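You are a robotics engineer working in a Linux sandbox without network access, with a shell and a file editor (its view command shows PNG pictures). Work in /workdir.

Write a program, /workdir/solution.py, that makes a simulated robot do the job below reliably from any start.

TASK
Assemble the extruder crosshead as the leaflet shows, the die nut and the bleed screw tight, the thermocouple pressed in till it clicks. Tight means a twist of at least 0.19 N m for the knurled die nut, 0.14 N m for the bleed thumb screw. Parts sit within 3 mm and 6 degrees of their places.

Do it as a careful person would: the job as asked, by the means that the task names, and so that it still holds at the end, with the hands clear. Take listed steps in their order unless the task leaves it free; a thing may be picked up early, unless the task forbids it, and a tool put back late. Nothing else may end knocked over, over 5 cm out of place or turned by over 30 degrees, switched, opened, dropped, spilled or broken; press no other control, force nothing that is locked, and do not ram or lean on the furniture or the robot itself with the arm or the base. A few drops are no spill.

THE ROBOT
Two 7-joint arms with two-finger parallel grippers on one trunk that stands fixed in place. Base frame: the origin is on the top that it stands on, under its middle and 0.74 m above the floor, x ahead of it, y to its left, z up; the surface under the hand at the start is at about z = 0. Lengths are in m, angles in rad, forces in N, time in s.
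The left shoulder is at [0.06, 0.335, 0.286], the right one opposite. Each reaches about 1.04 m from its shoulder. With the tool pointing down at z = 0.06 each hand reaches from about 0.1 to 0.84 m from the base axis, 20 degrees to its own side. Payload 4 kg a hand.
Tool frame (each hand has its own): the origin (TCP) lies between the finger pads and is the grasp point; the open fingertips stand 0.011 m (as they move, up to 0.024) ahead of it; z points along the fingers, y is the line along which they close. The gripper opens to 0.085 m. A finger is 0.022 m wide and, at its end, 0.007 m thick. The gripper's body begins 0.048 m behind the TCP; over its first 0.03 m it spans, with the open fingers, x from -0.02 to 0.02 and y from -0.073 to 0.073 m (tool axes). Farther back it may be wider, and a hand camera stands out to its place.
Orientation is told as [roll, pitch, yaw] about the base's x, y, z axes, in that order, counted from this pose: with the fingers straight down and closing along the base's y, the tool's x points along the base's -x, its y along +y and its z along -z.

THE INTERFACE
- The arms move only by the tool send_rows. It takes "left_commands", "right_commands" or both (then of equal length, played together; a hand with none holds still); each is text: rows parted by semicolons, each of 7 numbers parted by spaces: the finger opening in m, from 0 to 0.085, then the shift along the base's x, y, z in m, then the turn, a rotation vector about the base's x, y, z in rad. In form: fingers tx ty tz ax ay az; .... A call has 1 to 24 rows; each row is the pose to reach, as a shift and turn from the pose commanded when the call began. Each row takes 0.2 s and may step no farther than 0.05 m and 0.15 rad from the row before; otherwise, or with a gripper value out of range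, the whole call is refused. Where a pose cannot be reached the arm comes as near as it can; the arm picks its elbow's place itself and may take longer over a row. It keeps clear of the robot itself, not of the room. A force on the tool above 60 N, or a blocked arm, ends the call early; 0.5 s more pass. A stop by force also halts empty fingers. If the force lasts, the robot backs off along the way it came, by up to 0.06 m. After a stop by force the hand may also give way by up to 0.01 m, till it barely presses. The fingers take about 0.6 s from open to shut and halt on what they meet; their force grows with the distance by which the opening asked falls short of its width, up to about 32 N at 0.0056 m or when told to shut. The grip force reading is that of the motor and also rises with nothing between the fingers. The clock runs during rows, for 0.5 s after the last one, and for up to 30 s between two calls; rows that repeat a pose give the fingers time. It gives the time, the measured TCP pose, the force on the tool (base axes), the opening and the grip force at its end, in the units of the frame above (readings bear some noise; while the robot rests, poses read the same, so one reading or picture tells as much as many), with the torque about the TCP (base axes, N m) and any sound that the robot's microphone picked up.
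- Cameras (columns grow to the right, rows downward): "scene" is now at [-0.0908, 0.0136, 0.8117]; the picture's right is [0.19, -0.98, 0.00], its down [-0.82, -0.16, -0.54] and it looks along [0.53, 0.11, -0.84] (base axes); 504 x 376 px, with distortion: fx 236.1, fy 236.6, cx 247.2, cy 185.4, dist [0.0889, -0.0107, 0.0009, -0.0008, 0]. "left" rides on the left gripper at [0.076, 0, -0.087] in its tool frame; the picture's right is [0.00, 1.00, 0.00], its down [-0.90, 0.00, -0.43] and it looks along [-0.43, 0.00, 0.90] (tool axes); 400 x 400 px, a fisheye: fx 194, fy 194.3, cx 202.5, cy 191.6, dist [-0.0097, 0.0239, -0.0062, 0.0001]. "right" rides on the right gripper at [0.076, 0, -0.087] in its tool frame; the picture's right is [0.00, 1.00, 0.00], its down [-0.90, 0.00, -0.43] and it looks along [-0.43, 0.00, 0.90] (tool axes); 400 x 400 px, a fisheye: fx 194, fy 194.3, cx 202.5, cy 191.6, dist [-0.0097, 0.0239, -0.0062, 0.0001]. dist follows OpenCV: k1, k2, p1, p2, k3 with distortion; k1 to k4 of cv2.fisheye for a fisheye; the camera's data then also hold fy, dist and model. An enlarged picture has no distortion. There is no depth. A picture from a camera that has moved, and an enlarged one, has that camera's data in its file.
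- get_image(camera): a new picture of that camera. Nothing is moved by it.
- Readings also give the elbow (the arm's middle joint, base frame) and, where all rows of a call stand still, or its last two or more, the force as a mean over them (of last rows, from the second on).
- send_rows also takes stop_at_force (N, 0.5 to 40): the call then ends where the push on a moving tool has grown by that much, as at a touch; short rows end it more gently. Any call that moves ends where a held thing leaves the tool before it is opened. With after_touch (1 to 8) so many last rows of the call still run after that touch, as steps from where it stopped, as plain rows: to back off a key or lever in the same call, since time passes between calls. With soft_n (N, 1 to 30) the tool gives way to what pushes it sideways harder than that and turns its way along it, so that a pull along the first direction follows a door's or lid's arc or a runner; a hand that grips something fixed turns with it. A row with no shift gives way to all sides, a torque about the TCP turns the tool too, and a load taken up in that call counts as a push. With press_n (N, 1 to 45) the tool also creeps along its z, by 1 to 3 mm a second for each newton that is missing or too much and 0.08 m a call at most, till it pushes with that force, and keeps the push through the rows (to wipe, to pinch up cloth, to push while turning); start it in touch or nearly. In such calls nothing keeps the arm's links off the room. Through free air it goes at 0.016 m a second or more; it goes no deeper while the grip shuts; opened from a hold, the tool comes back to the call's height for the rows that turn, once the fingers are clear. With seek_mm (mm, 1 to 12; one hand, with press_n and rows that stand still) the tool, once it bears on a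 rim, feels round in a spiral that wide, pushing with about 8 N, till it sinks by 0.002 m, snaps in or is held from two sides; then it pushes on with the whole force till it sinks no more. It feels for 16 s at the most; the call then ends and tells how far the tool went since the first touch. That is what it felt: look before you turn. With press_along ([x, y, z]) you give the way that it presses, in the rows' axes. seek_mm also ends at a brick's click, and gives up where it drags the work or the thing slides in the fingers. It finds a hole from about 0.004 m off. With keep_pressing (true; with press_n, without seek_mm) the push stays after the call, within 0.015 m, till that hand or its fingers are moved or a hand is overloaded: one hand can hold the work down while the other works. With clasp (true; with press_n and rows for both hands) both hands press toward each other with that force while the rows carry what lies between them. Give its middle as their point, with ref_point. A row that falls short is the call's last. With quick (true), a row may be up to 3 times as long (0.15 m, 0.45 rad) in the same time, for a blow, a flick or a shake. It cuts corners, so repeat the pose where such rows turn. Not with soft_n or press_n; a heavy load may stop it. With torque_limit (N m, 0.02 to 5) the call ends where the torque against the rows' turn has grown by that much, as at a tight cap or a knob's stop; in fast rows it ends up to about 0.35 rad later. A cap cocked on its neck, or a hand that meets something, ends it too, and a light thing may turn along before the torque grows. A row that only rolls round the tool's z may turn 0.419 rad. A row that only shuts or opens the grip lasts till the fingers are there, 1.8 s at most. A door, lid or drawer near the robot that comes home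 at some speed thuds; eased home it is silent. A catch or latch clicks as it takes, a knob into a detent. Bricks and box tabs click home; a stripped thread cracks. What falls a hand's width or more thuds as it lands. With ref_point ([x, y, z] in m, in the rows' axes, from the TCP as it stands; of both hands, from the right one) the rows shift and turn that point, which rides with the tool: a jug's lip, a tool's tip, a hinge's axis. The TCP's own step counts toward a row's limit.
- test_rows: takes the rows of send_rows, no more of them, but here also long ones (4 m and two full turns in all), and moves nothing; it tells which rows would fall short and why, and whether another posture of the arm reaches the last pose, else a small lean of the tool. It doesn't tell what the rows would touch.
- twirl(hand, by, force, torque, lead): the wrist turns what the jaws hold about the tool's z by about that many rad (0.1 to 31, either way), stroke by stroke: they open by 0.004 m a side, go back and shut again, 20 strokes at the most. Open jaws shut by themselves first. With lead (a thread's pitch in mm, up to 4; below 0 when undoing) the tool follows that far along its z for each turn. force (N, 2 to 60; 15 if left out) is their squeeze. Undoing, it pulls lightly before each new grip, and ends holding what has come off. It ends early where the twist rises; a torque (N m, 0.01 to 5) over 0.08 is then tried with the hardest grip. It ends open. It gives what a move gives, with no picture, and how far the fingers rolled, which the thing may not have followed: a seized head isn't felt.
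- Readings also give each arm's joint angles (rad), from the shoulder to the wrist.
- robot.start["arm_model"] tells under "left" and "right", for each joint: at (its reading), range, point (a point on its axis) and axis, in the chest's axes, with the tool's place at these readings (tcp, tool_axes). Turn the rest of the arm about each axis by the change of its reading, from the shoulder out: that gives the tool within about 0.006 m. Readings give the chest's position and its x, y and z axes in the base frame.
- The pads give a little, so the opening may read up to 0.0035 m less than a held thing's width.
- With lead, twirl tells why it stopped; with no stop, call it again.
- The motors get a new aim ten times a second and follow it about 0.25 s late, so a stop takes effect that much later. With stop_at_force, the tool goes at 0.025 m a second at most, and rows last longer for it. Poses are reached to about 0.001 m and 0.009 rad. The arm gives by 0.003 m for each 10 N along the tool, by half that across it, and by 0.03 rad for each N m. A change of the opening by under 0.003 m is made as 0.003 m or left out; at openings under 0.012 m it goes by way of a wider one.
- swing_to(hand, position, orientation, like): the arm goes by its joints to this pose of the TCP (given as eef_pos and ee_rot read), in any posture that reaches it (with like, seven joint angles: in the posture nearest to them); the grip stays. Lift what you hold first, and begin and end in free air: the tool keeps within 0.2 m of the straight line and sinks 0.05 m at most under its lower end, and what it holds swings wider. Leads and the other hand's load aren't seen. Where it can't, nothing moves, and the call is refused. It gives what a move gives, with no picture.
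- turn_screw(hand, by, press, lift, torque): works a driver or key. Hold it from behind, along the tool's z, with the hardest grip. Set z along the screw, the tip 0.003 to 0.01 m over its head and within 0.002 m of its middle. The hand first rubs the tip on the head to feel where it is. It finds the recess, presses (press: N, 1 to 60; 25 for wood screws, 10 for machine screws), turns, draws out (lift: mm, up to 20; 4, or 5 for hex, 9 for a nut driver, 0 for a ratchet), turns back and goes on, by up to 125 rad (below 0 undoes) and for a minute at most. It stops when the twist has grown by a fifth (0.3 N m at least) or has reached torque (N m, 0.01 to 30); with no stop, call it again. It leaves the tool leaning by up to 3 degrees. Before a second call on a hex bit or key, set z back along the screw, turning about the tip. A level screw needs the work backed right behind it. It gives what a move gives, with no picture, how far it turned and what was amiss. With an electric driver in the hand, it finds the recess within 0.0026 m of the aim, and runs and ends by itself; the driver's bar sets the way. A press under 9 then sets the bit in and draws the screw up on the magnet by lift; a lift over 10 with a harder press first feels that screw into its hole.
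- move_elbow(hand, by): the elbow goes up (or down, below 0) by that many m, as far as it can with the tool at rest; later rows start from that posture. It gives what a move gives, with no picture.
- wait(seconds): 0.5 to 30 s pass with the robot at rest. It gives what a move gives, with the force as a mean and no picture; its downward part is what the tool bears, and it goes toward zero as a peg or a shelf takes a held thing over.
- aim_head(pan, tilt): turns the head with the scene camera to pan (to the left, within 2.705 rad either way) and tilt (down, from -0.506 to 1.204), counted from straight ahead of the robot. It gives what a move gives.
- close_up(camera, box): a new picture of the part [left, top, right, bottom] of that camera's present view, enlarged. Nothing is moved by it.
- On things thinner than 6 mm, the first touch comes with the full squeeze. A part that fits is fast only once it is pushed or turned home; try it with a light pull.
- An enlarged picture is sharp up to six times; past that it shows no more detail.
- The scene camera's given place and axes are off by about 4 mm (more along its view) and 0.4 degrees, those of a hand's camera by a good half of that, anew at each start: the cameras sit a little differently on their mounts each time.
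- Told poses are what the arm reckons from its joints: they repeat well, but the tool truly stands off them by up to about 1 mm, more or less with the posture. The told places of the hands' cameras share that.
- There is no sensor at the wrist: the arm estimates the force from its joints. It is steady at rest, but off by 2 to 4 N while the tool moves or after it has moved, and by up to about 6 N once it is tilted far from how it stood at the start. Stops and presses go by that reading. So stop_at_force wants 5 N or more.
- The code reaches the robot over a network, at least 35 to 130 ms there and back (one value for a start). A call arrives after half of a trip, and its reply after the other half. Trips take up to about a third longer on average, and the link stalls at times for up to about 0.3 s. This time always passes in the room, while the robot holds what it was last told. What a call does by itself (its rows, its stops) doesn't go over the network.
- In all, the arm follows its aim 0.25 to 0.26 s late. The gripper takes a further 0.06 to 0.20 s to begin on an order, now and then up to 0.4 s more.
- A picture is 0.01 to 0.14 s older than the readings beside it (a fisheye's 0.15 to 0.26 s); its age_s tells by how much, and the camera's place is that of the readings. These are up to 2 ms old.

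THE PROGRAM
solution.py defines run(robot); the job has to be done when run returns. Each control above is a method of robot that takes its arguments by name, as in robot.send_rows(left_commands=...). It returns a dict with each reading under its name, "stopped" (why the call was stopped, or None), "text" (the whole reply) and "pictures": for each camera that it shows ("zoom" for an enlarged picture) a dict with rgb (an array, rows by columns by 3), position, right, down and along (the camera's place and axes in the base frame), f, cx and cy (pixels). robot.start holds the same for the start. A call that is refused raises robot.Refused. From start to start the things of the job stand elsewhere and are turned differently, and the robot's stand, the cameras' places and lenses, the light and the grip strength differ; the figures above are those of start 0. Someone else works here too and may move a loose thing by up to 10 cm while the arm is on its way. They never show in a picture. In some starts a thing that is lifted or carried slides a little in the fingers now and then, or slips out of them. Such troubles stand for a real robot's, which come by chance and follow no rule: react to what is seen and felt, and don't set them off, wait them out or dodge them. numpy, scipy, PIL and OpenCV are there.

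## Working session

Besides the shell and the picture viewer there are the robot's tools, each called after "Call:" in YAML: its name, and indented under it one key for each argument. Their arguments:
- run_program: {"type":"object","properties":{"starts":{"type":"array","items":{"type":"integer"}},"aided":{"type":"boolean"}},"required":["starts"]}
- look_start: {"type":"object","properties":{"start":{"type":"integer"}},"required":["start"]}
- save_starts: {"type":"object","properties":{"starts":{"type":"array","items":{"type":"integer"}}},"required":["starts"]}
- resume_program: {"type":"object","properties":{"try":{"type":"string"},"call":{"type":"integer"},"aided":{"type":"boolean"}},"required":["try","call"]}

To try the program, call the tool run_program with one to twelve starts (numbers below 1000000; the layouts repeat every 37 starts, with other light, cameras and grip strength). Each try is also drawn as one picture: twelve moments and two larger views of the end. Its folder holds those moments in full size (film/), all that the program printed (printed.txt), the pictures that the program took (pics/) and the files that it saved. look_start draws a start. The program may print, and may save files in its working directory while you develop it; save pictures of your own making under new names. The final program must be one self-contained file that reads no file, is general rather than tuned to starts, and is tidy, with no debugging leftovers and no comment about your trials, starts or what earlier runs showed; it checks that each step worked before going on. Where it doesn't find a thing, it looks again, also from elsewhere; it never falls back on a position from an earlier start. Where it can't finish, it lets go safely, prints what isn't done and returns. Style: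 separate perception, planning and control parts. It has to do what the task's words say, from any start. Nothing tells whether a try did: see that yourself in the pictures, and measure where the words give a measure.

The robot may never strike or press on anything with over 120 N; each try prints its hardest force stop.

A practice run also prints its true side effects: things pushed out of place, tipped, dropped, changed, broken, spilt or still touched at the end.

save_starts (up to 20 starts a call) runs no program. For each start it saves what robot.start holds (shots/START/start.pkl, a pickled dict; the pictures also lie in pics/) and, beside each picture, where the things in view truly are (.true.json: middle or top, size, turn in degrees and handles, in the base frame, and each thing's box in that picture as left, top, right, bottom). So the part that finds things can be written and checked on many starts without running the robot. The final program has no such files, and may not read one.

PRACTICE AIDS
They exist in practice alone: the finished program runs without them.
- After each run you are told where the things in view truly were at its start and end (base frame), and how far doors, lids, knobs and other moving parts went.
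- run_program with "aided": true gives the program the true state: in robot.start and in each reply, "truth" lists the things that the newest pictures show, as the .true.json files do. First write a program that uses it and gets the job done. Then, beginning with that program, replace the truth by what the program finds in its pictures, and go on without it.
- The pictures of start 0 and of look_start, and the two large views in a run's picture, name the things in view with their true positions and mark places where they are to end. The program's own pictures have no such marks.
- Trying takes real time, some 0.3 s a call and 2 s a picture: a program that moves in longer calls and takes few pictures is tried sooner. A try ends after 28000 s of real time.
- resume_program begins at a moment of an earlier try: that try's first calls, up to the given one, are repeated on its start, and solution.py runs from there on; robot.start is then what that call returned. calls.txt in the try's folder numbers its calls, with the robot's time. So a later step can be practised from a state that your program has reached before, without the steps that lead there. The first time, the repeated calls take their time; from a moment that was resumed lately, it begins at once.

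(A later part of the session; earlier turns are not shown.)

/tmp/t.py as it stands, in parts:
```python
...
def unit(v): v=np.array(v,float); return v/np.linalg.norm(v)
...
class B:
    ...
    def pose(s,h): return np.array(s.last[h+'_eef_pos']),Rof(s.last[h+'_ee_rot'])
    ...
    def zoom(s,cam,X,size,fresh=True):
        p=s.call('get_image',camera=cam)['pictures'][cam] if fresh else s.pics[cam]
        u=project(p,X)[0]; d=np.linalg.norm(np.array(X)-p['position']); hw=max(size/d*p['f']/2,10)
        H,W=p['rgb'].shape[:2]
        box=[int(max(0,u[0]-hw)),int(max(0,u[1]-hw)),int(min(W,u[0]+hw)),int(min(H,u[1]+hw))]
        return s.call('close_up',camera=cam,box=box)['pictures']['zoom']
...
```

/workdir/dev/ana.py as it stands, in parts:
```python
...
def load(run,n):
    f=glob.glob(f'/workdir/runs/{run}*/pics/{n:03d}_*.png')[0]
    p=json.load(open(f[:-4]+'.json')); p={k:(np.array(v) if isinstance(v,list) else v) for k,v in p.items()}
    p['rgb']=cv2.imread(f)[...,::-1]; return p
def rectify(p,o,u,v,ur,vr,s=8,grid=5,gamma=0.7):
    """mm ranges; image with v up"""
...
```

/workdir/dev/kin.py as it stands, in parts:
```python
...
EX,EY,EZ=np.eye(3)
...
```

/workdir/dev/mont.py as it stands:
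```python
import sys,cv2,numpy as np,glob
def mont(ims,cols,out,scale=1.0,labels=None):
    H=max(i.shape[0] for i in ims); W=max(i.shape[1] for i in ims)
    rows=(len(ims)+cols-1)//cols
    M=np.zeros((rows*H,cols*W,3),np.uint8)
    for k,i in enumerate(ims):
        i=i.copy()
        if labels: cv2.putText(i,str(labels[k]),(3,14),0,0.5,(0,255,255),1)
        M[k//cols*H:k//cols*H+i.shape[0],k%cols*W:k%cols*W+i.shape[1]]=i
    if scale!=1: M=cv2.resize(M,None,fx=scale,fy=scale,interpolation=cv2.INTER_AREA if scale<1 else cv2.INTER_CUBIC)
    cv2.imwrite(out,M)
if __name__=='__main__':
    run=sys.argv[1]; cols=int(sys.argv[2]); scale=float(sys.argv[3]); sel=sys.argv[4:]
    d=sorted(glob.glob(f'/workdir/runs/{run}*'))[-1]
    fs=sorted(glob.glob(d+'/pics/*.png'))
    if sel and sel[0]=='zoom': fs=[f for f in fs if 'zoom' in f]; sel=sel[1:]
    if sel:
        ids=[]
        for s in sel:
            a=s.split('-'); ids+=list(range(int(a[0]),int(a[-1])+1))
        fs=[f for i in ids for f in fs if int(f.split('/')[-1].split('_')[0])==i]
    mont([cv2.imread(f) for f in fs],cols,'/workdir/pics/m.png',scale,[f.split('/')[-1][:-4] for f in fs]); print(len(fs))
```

```bash
cd /workdir; ls runs; grep -h " wall 1[0-9][0-9][0-9][0-9]" runs/*/log.txt; d=runs/$(ls runs | tail -3 | head -1); grep -E "^(refused|NO WAY|small|like)" $d/log.txt | cut -c1-170 | sed 's/  */ /g'; grep wait $d/log.txt | cut -c1-150;  python3 dev/mont.py 008 8 0.6 zoom
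```

```text
003_start5
004_start5
005_start5
006_start5
007_start5
008_start42
008_start5
008_start79
start wall 1798315448.6944423
end wall 1798315557.829469
start wall 1798315448.2745652
end wall 1798315556.8948019
start wall 1798315448.2415056
end wall 1798315561.8164136
like [-0.09 0.32 -0.74 1.47 0.22 1.44 2.49] [ 0.87 -0.2 0.63 1.37 0.13 1.93 2.94] [ 0.01 -0.01 -0. 0. 0.01 -0. -0.01] 4.2
like [-0.2 0.48 -0.72 1.48 0.32 1.31 2.6 ] [ 0.76 0.46 -0.56 1.74 0.28 1.01 1.72] [-0.03 0.01 -0.04 0. 0.02 0. -0.02] 3.3999999999999995
like [ 0.74 0.47 -0.6 1.74 0.3 1.02 1.7 ] [ 0.3 0.74 -1.28 1.77 0.75 1.23 2.92] [-0. -0. 0. -0. -0.01 -0. 0.01] 4.700000000000001
like [ 0.3 0.74 -1.27 1.77 0.75 1.23 2.93] [ 1.39 0.48 0.52 1.69 2.87 -1.05 2.35] [-0.04 -0.01 -0.06 0.01 0.03 0.02 -0.03] 8.0
like [ 1.36 0.47 0.46 1.69 2.9 -1.03 2.33] [ 0.58 0.64 -0.89 1.61 0.53 1.15 -0.02] [ 0.01 -0.02 0.04 0. -0.03 -0.02 0.03] 8.7
NO WAY 0
like [ 0.59 0.63 -0.85 1.61 0.51 1.13 0. ] [ 0.52 0.48 0. 1.91 -0.63 0.95 -0.97] [-0.01 0. -0.01 -0. 0. -0. -0. ] 4.5
like [ 0.52 0.48 -0.01 1.91 -0.63 0.95 -0.97] [-1.1 -0.69 -0.9 2.37 -0.54 1.29 -2.64] [-0.01 -0.02 0. 0. -0. 0.01 0.02] 5.899999999999999
like [-1.12 -0.71 -0.89 2.37 -0.55 1.31 -2.62] [-0.53 0.78 -1.84 2.16 0.77 1.32 -0.59] [-0.02 -0.04 0.03 -0. -0.03 -0.04 0.04] 7.600000000000001
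like [-0.55 0.74 -1.81 2.16 0.74 1.29 -0.55] [ 0.32 0.79 -1.23 1.88 0.71 1.52 -0.27] [ 0.01 -0.01 0.01 0. -0. -0.01 0. ] 3.200000000000003
small [0.2523 0.1053 0.17 ] [-0.0003 -0.0003 -0.0006]
small [0.2526 0.1053 0.17 ] [-0.0006 -0.0003 -0.0006]
small [0.2529 0.1053 0.17 ] [ 0.0003 -0.0003 0.0007]
small [0.2526 0.1053 0.17 ] [ 0.0006 -0.0004 0.0007]
small [0.2523 0.1053 0.17 ] [-0.0005 -0.0004 0.0003]
small [0.2523 0.1058 0.17 ] [-0.0004 -0. 0.0002]
small [0.2523 0.1058 0.1695] [-0.0004 0.0001 -0.0002]
small [0.2523 0.1058 0.1695] [-0.0004 0.0001 -0.0002]
small [0.2523 0.1058 0.1695] [-0.0003 0.0001 -0.0001]
like [ 0.32 0.78 -1.21 1.88 0.71 1.51 -0.27] [-0.17 0.6 -0.47 2.09 -0.01 1.05 -0.47] [ 0.01 -0. 0.02 0. -0.01 0. 0.02] 2.8999999999999986
like [-0.16 0.59 -0.45 2.09 -0.02 1.05 -0.46] [ 0.96 0.47 0.56 2.13 -0.99 0.62 -1.4 ] [-0.02 -0. -0.02 -0. 0.02 -0.01 -0.02] 3.8000000000000043
like [ 0.94 0.47 0.53 2.13 -0.97 0.62 -1.41] [ 1.27 0.5 0.52 1.91 -0.98 0.95 -1.11] [-0.03 -0.01 -0.04 -0. 0.02 -0.02 -0.02] 1.8999999999999915
like [ 1.24 0.49 0.48 1.91 -0.96 0.93 -1.13] [ 1.71 0.45 0.55 1.85 -0.61 0.86 -1.69] [-0. -0. -0. -0. 0. 0. -0.01] 2.700000000000003
45 > wait {'seconds': 1.0} wall 1.43 t 59.2 pics [] None ('right_eef_pos', [0.2997, -0.3295, 0.5]) ('right_wrist_force', [1.0, 2.7, 0.8]) ('right_mean
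23
```

View /workdir/pics/m.png

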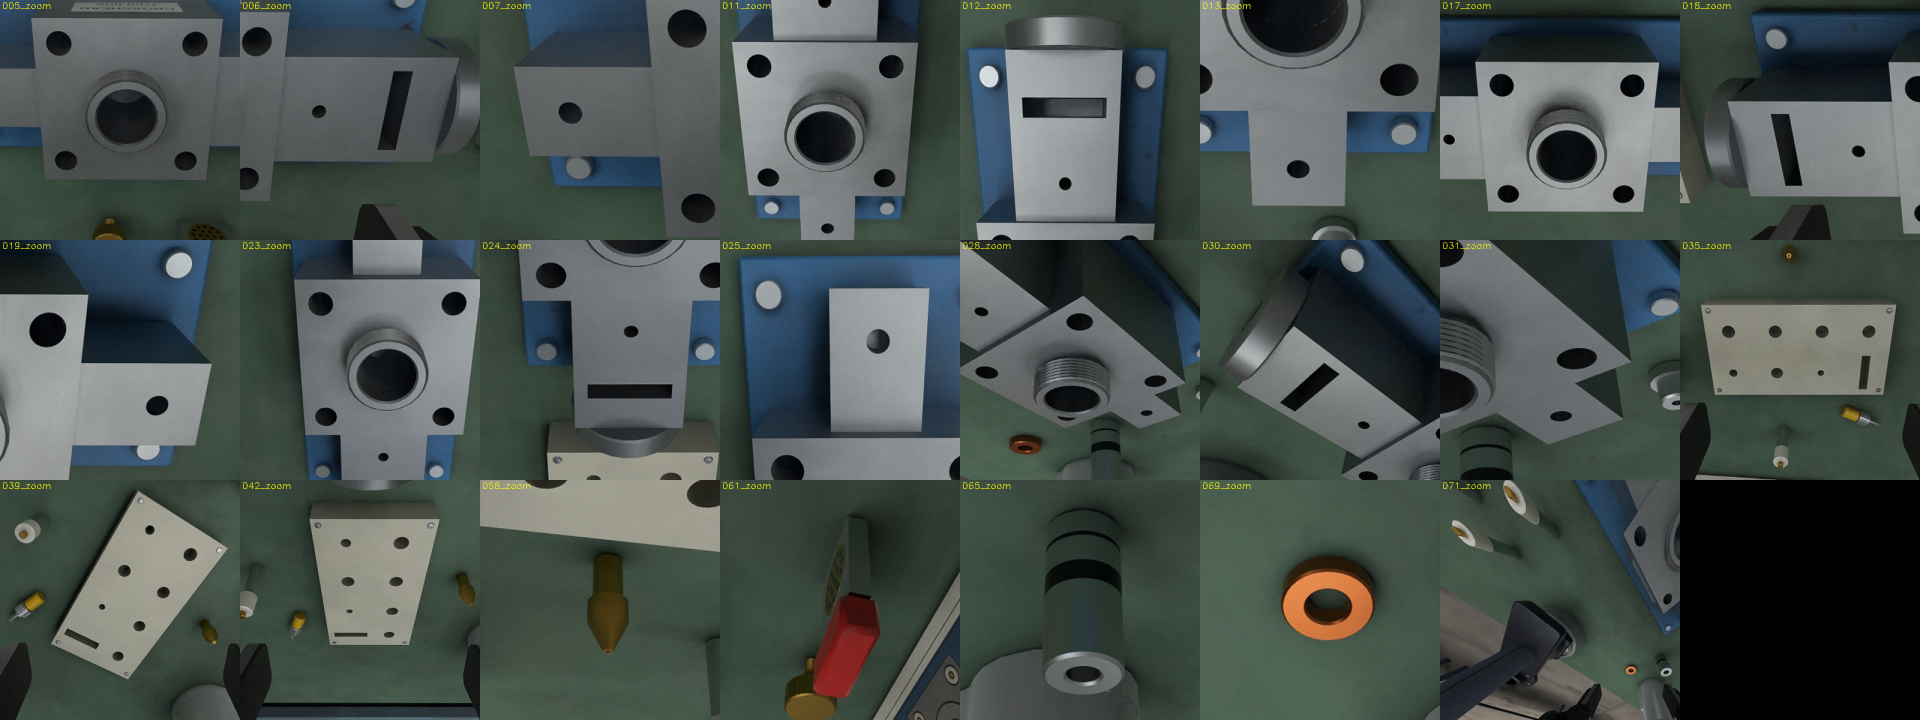

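```bash
cd /workdir
cat > /tmp/a.py <<'EOF'
exec(open('/workdir/dev/ana.py').read())
def side(run,n,c,w,h0,h1,s,g=5,gam=0.6):
    p=load(run,n); d=np.array(c)-p['position']; d[2]=0; u=np.cross(unit(d),EZ)
    return rectify(p,c,u,EZ,(-w,w),(h0,h1),s,g,gam)
ims=[side('008_start79',58,[0.146,0.217,0],20,-12,58,8),side('008_start79',65,[0.149,-0.228,0],25,-14,84,5.7),rectify(load('008_start79',69),[0.053,-0.205,0.009],EX,EY,(-25,25),(-25,45),8,5,0.8),
 rectify(load('008_start5',61),[0.386,0.005,0],[-np.sin(np.radians(-6)),np.cos(np.radians(-6)),0],EZ,(-30,30),(-10,70),7,5,0.6)]
mont(ims,4,'/workdir/pics/m.png')
ims=[rectify(load('007',238),[0.04,0,0],EY,EZ,(-100,100),(-40,200),2,20,0.6),rectify(load('007',238),[0,0,0],EX,EZ,(-200,100),(-40,200),2,20,0.6),rectify(load('008_start79',71),[0,0,0.08],EX,EY,(-140,100),(-120,120),2,20,0.6),cv2.resize(cv2.imread('runs/007_start5/pics/241_left.png')[120:260,40:400],None,fx=1.65,fy=1.65)]
print(load('008_start79',71)['position'])
mont(ims,4,'/workdir/pics/m2.png')
EOF
python3 /tmp/a.py
```

```text
Traceback (most recent call last):
  File "/tmp/a.py", line 6, in <module>
    rectify(load('008_start5',61),[0.386,0.005,0],[-np.sin(np.radians(-6)),np.cos(np.radians(-6)),0],EZ,(-30,30),(-10,70),7,5,0.6)]
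            ~~~~^^^^^^^^^^^^^^^^^
  File "<string>", line 6, in load
IndexError: list index out of range
```

View /workdir/pics/m.png

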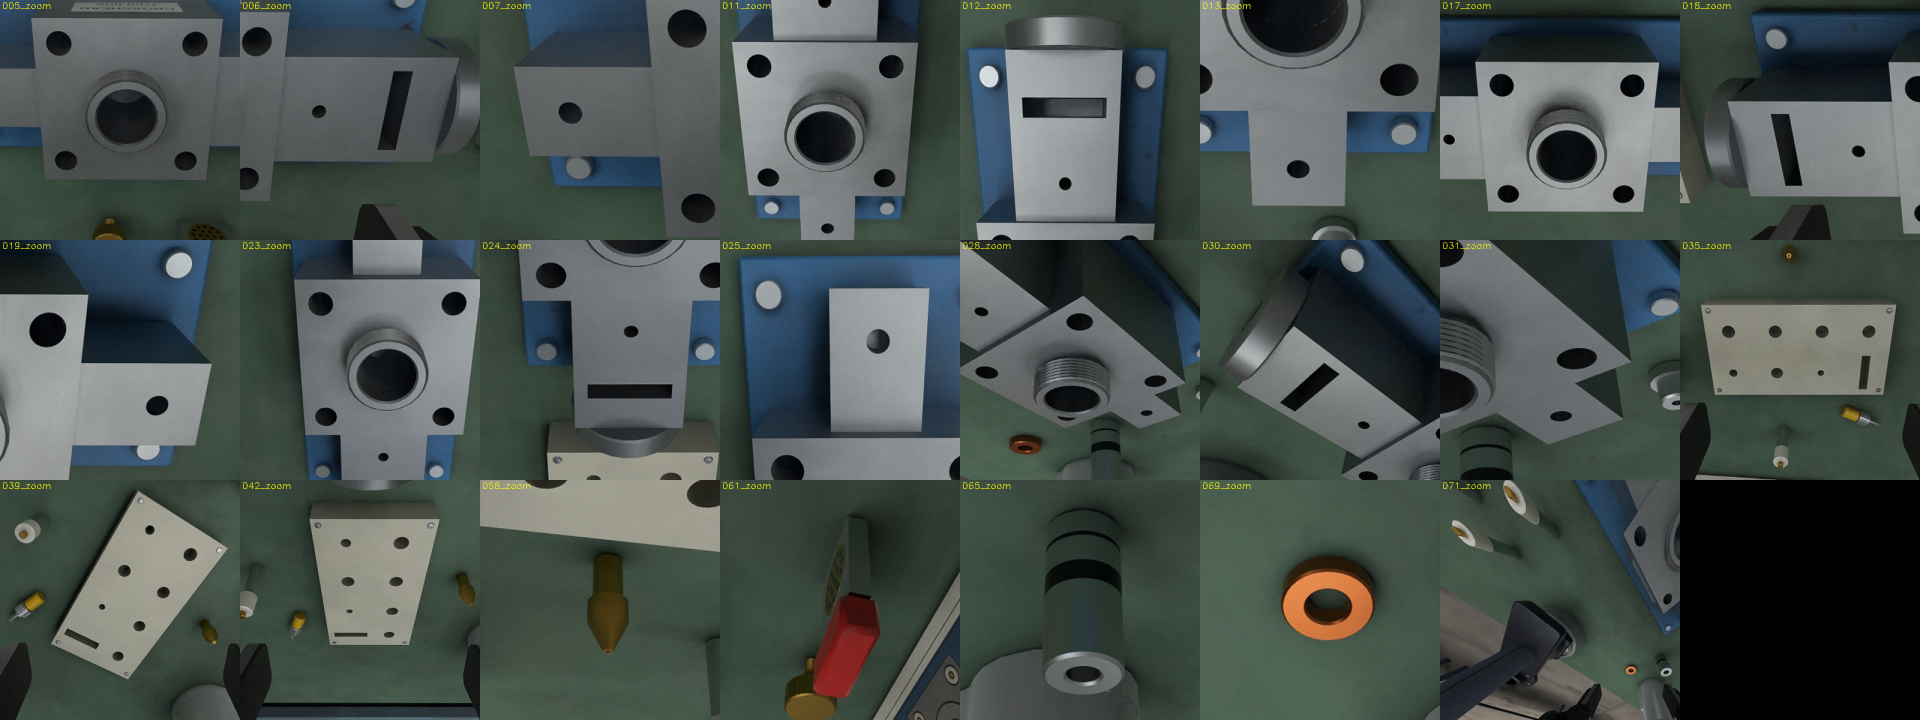

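View /workdir/pics/m2.png

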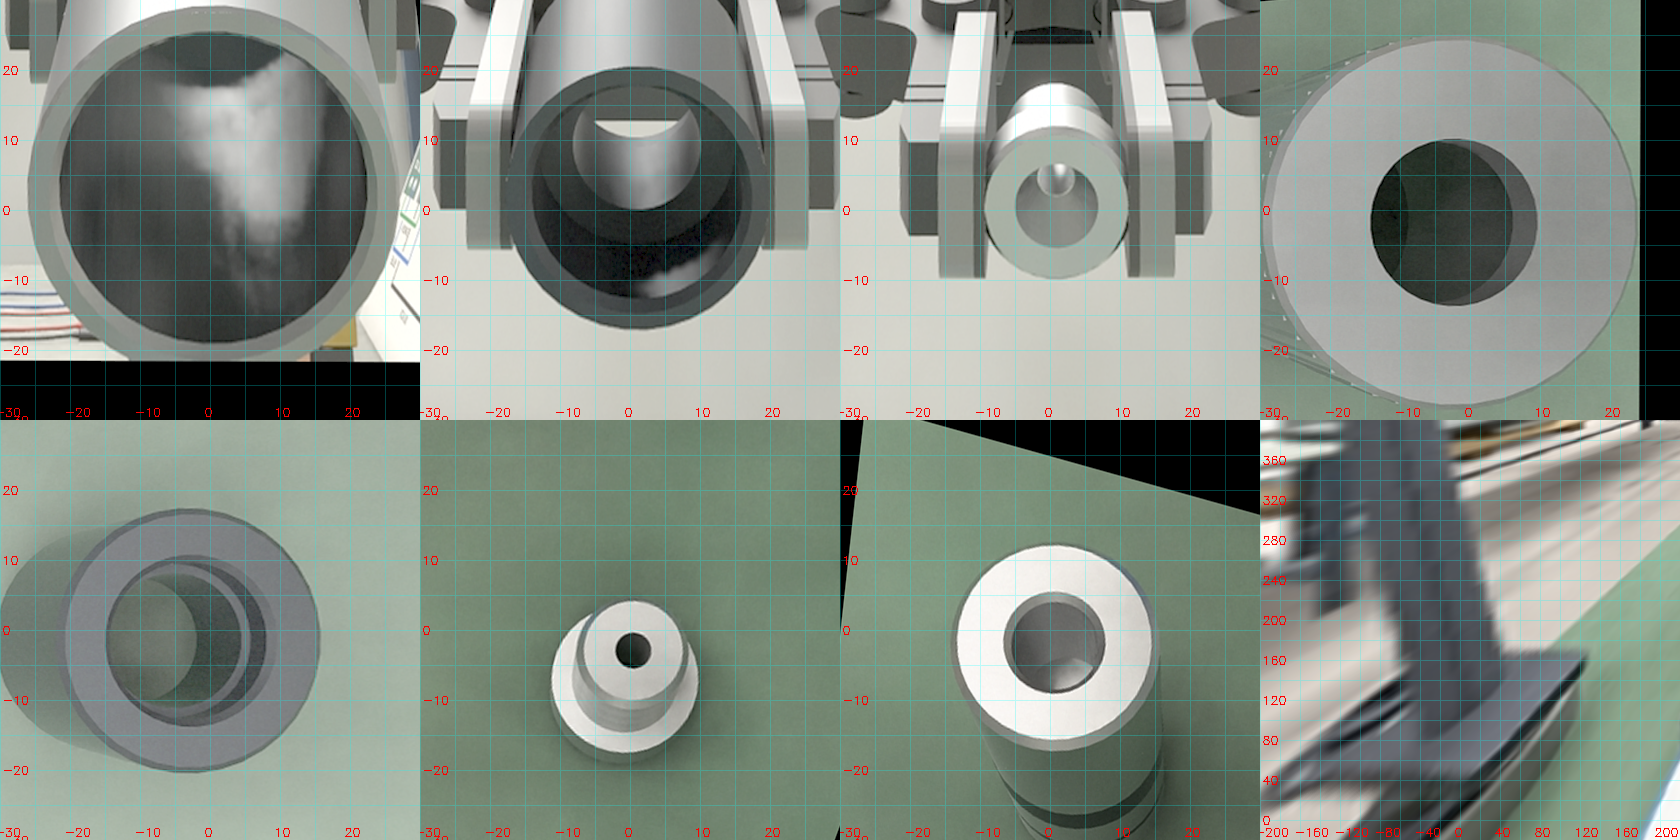

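```bash
cd /workdir && cat >> dev/ana.py <<'EOF'
def zooms(run): return [int(f.split('/')[-1].split('_')[0]) for f in sorted(glob.glob(f'/workdir/runs/{run}*/pics/*zoom.png'),key=lambda f:int(f.split('/')[-1].split('_')[0]))]
EOF
sed -i "s/load('008_start5',61)/load('008_start5',zooms('008_start5')[-4])/" /tmp/a.py; python3 /tmp/a.py && python3 -c "
import sys; sys.path.insert(0,'dev')
from mont import *
a,b=cv2.imread('pics/m.png'),cv2.imread('pics/m2.png'); b=cv2.resize(b,None,fx=a.shape[1]/b.shape[1],fy=a.shape[1]/b.shape[1]); cv2.imwrite('pics/m.png',np.vstack([a,b]))"
```

```text
[ 0.1761 -0.0575  0.234 ]
```

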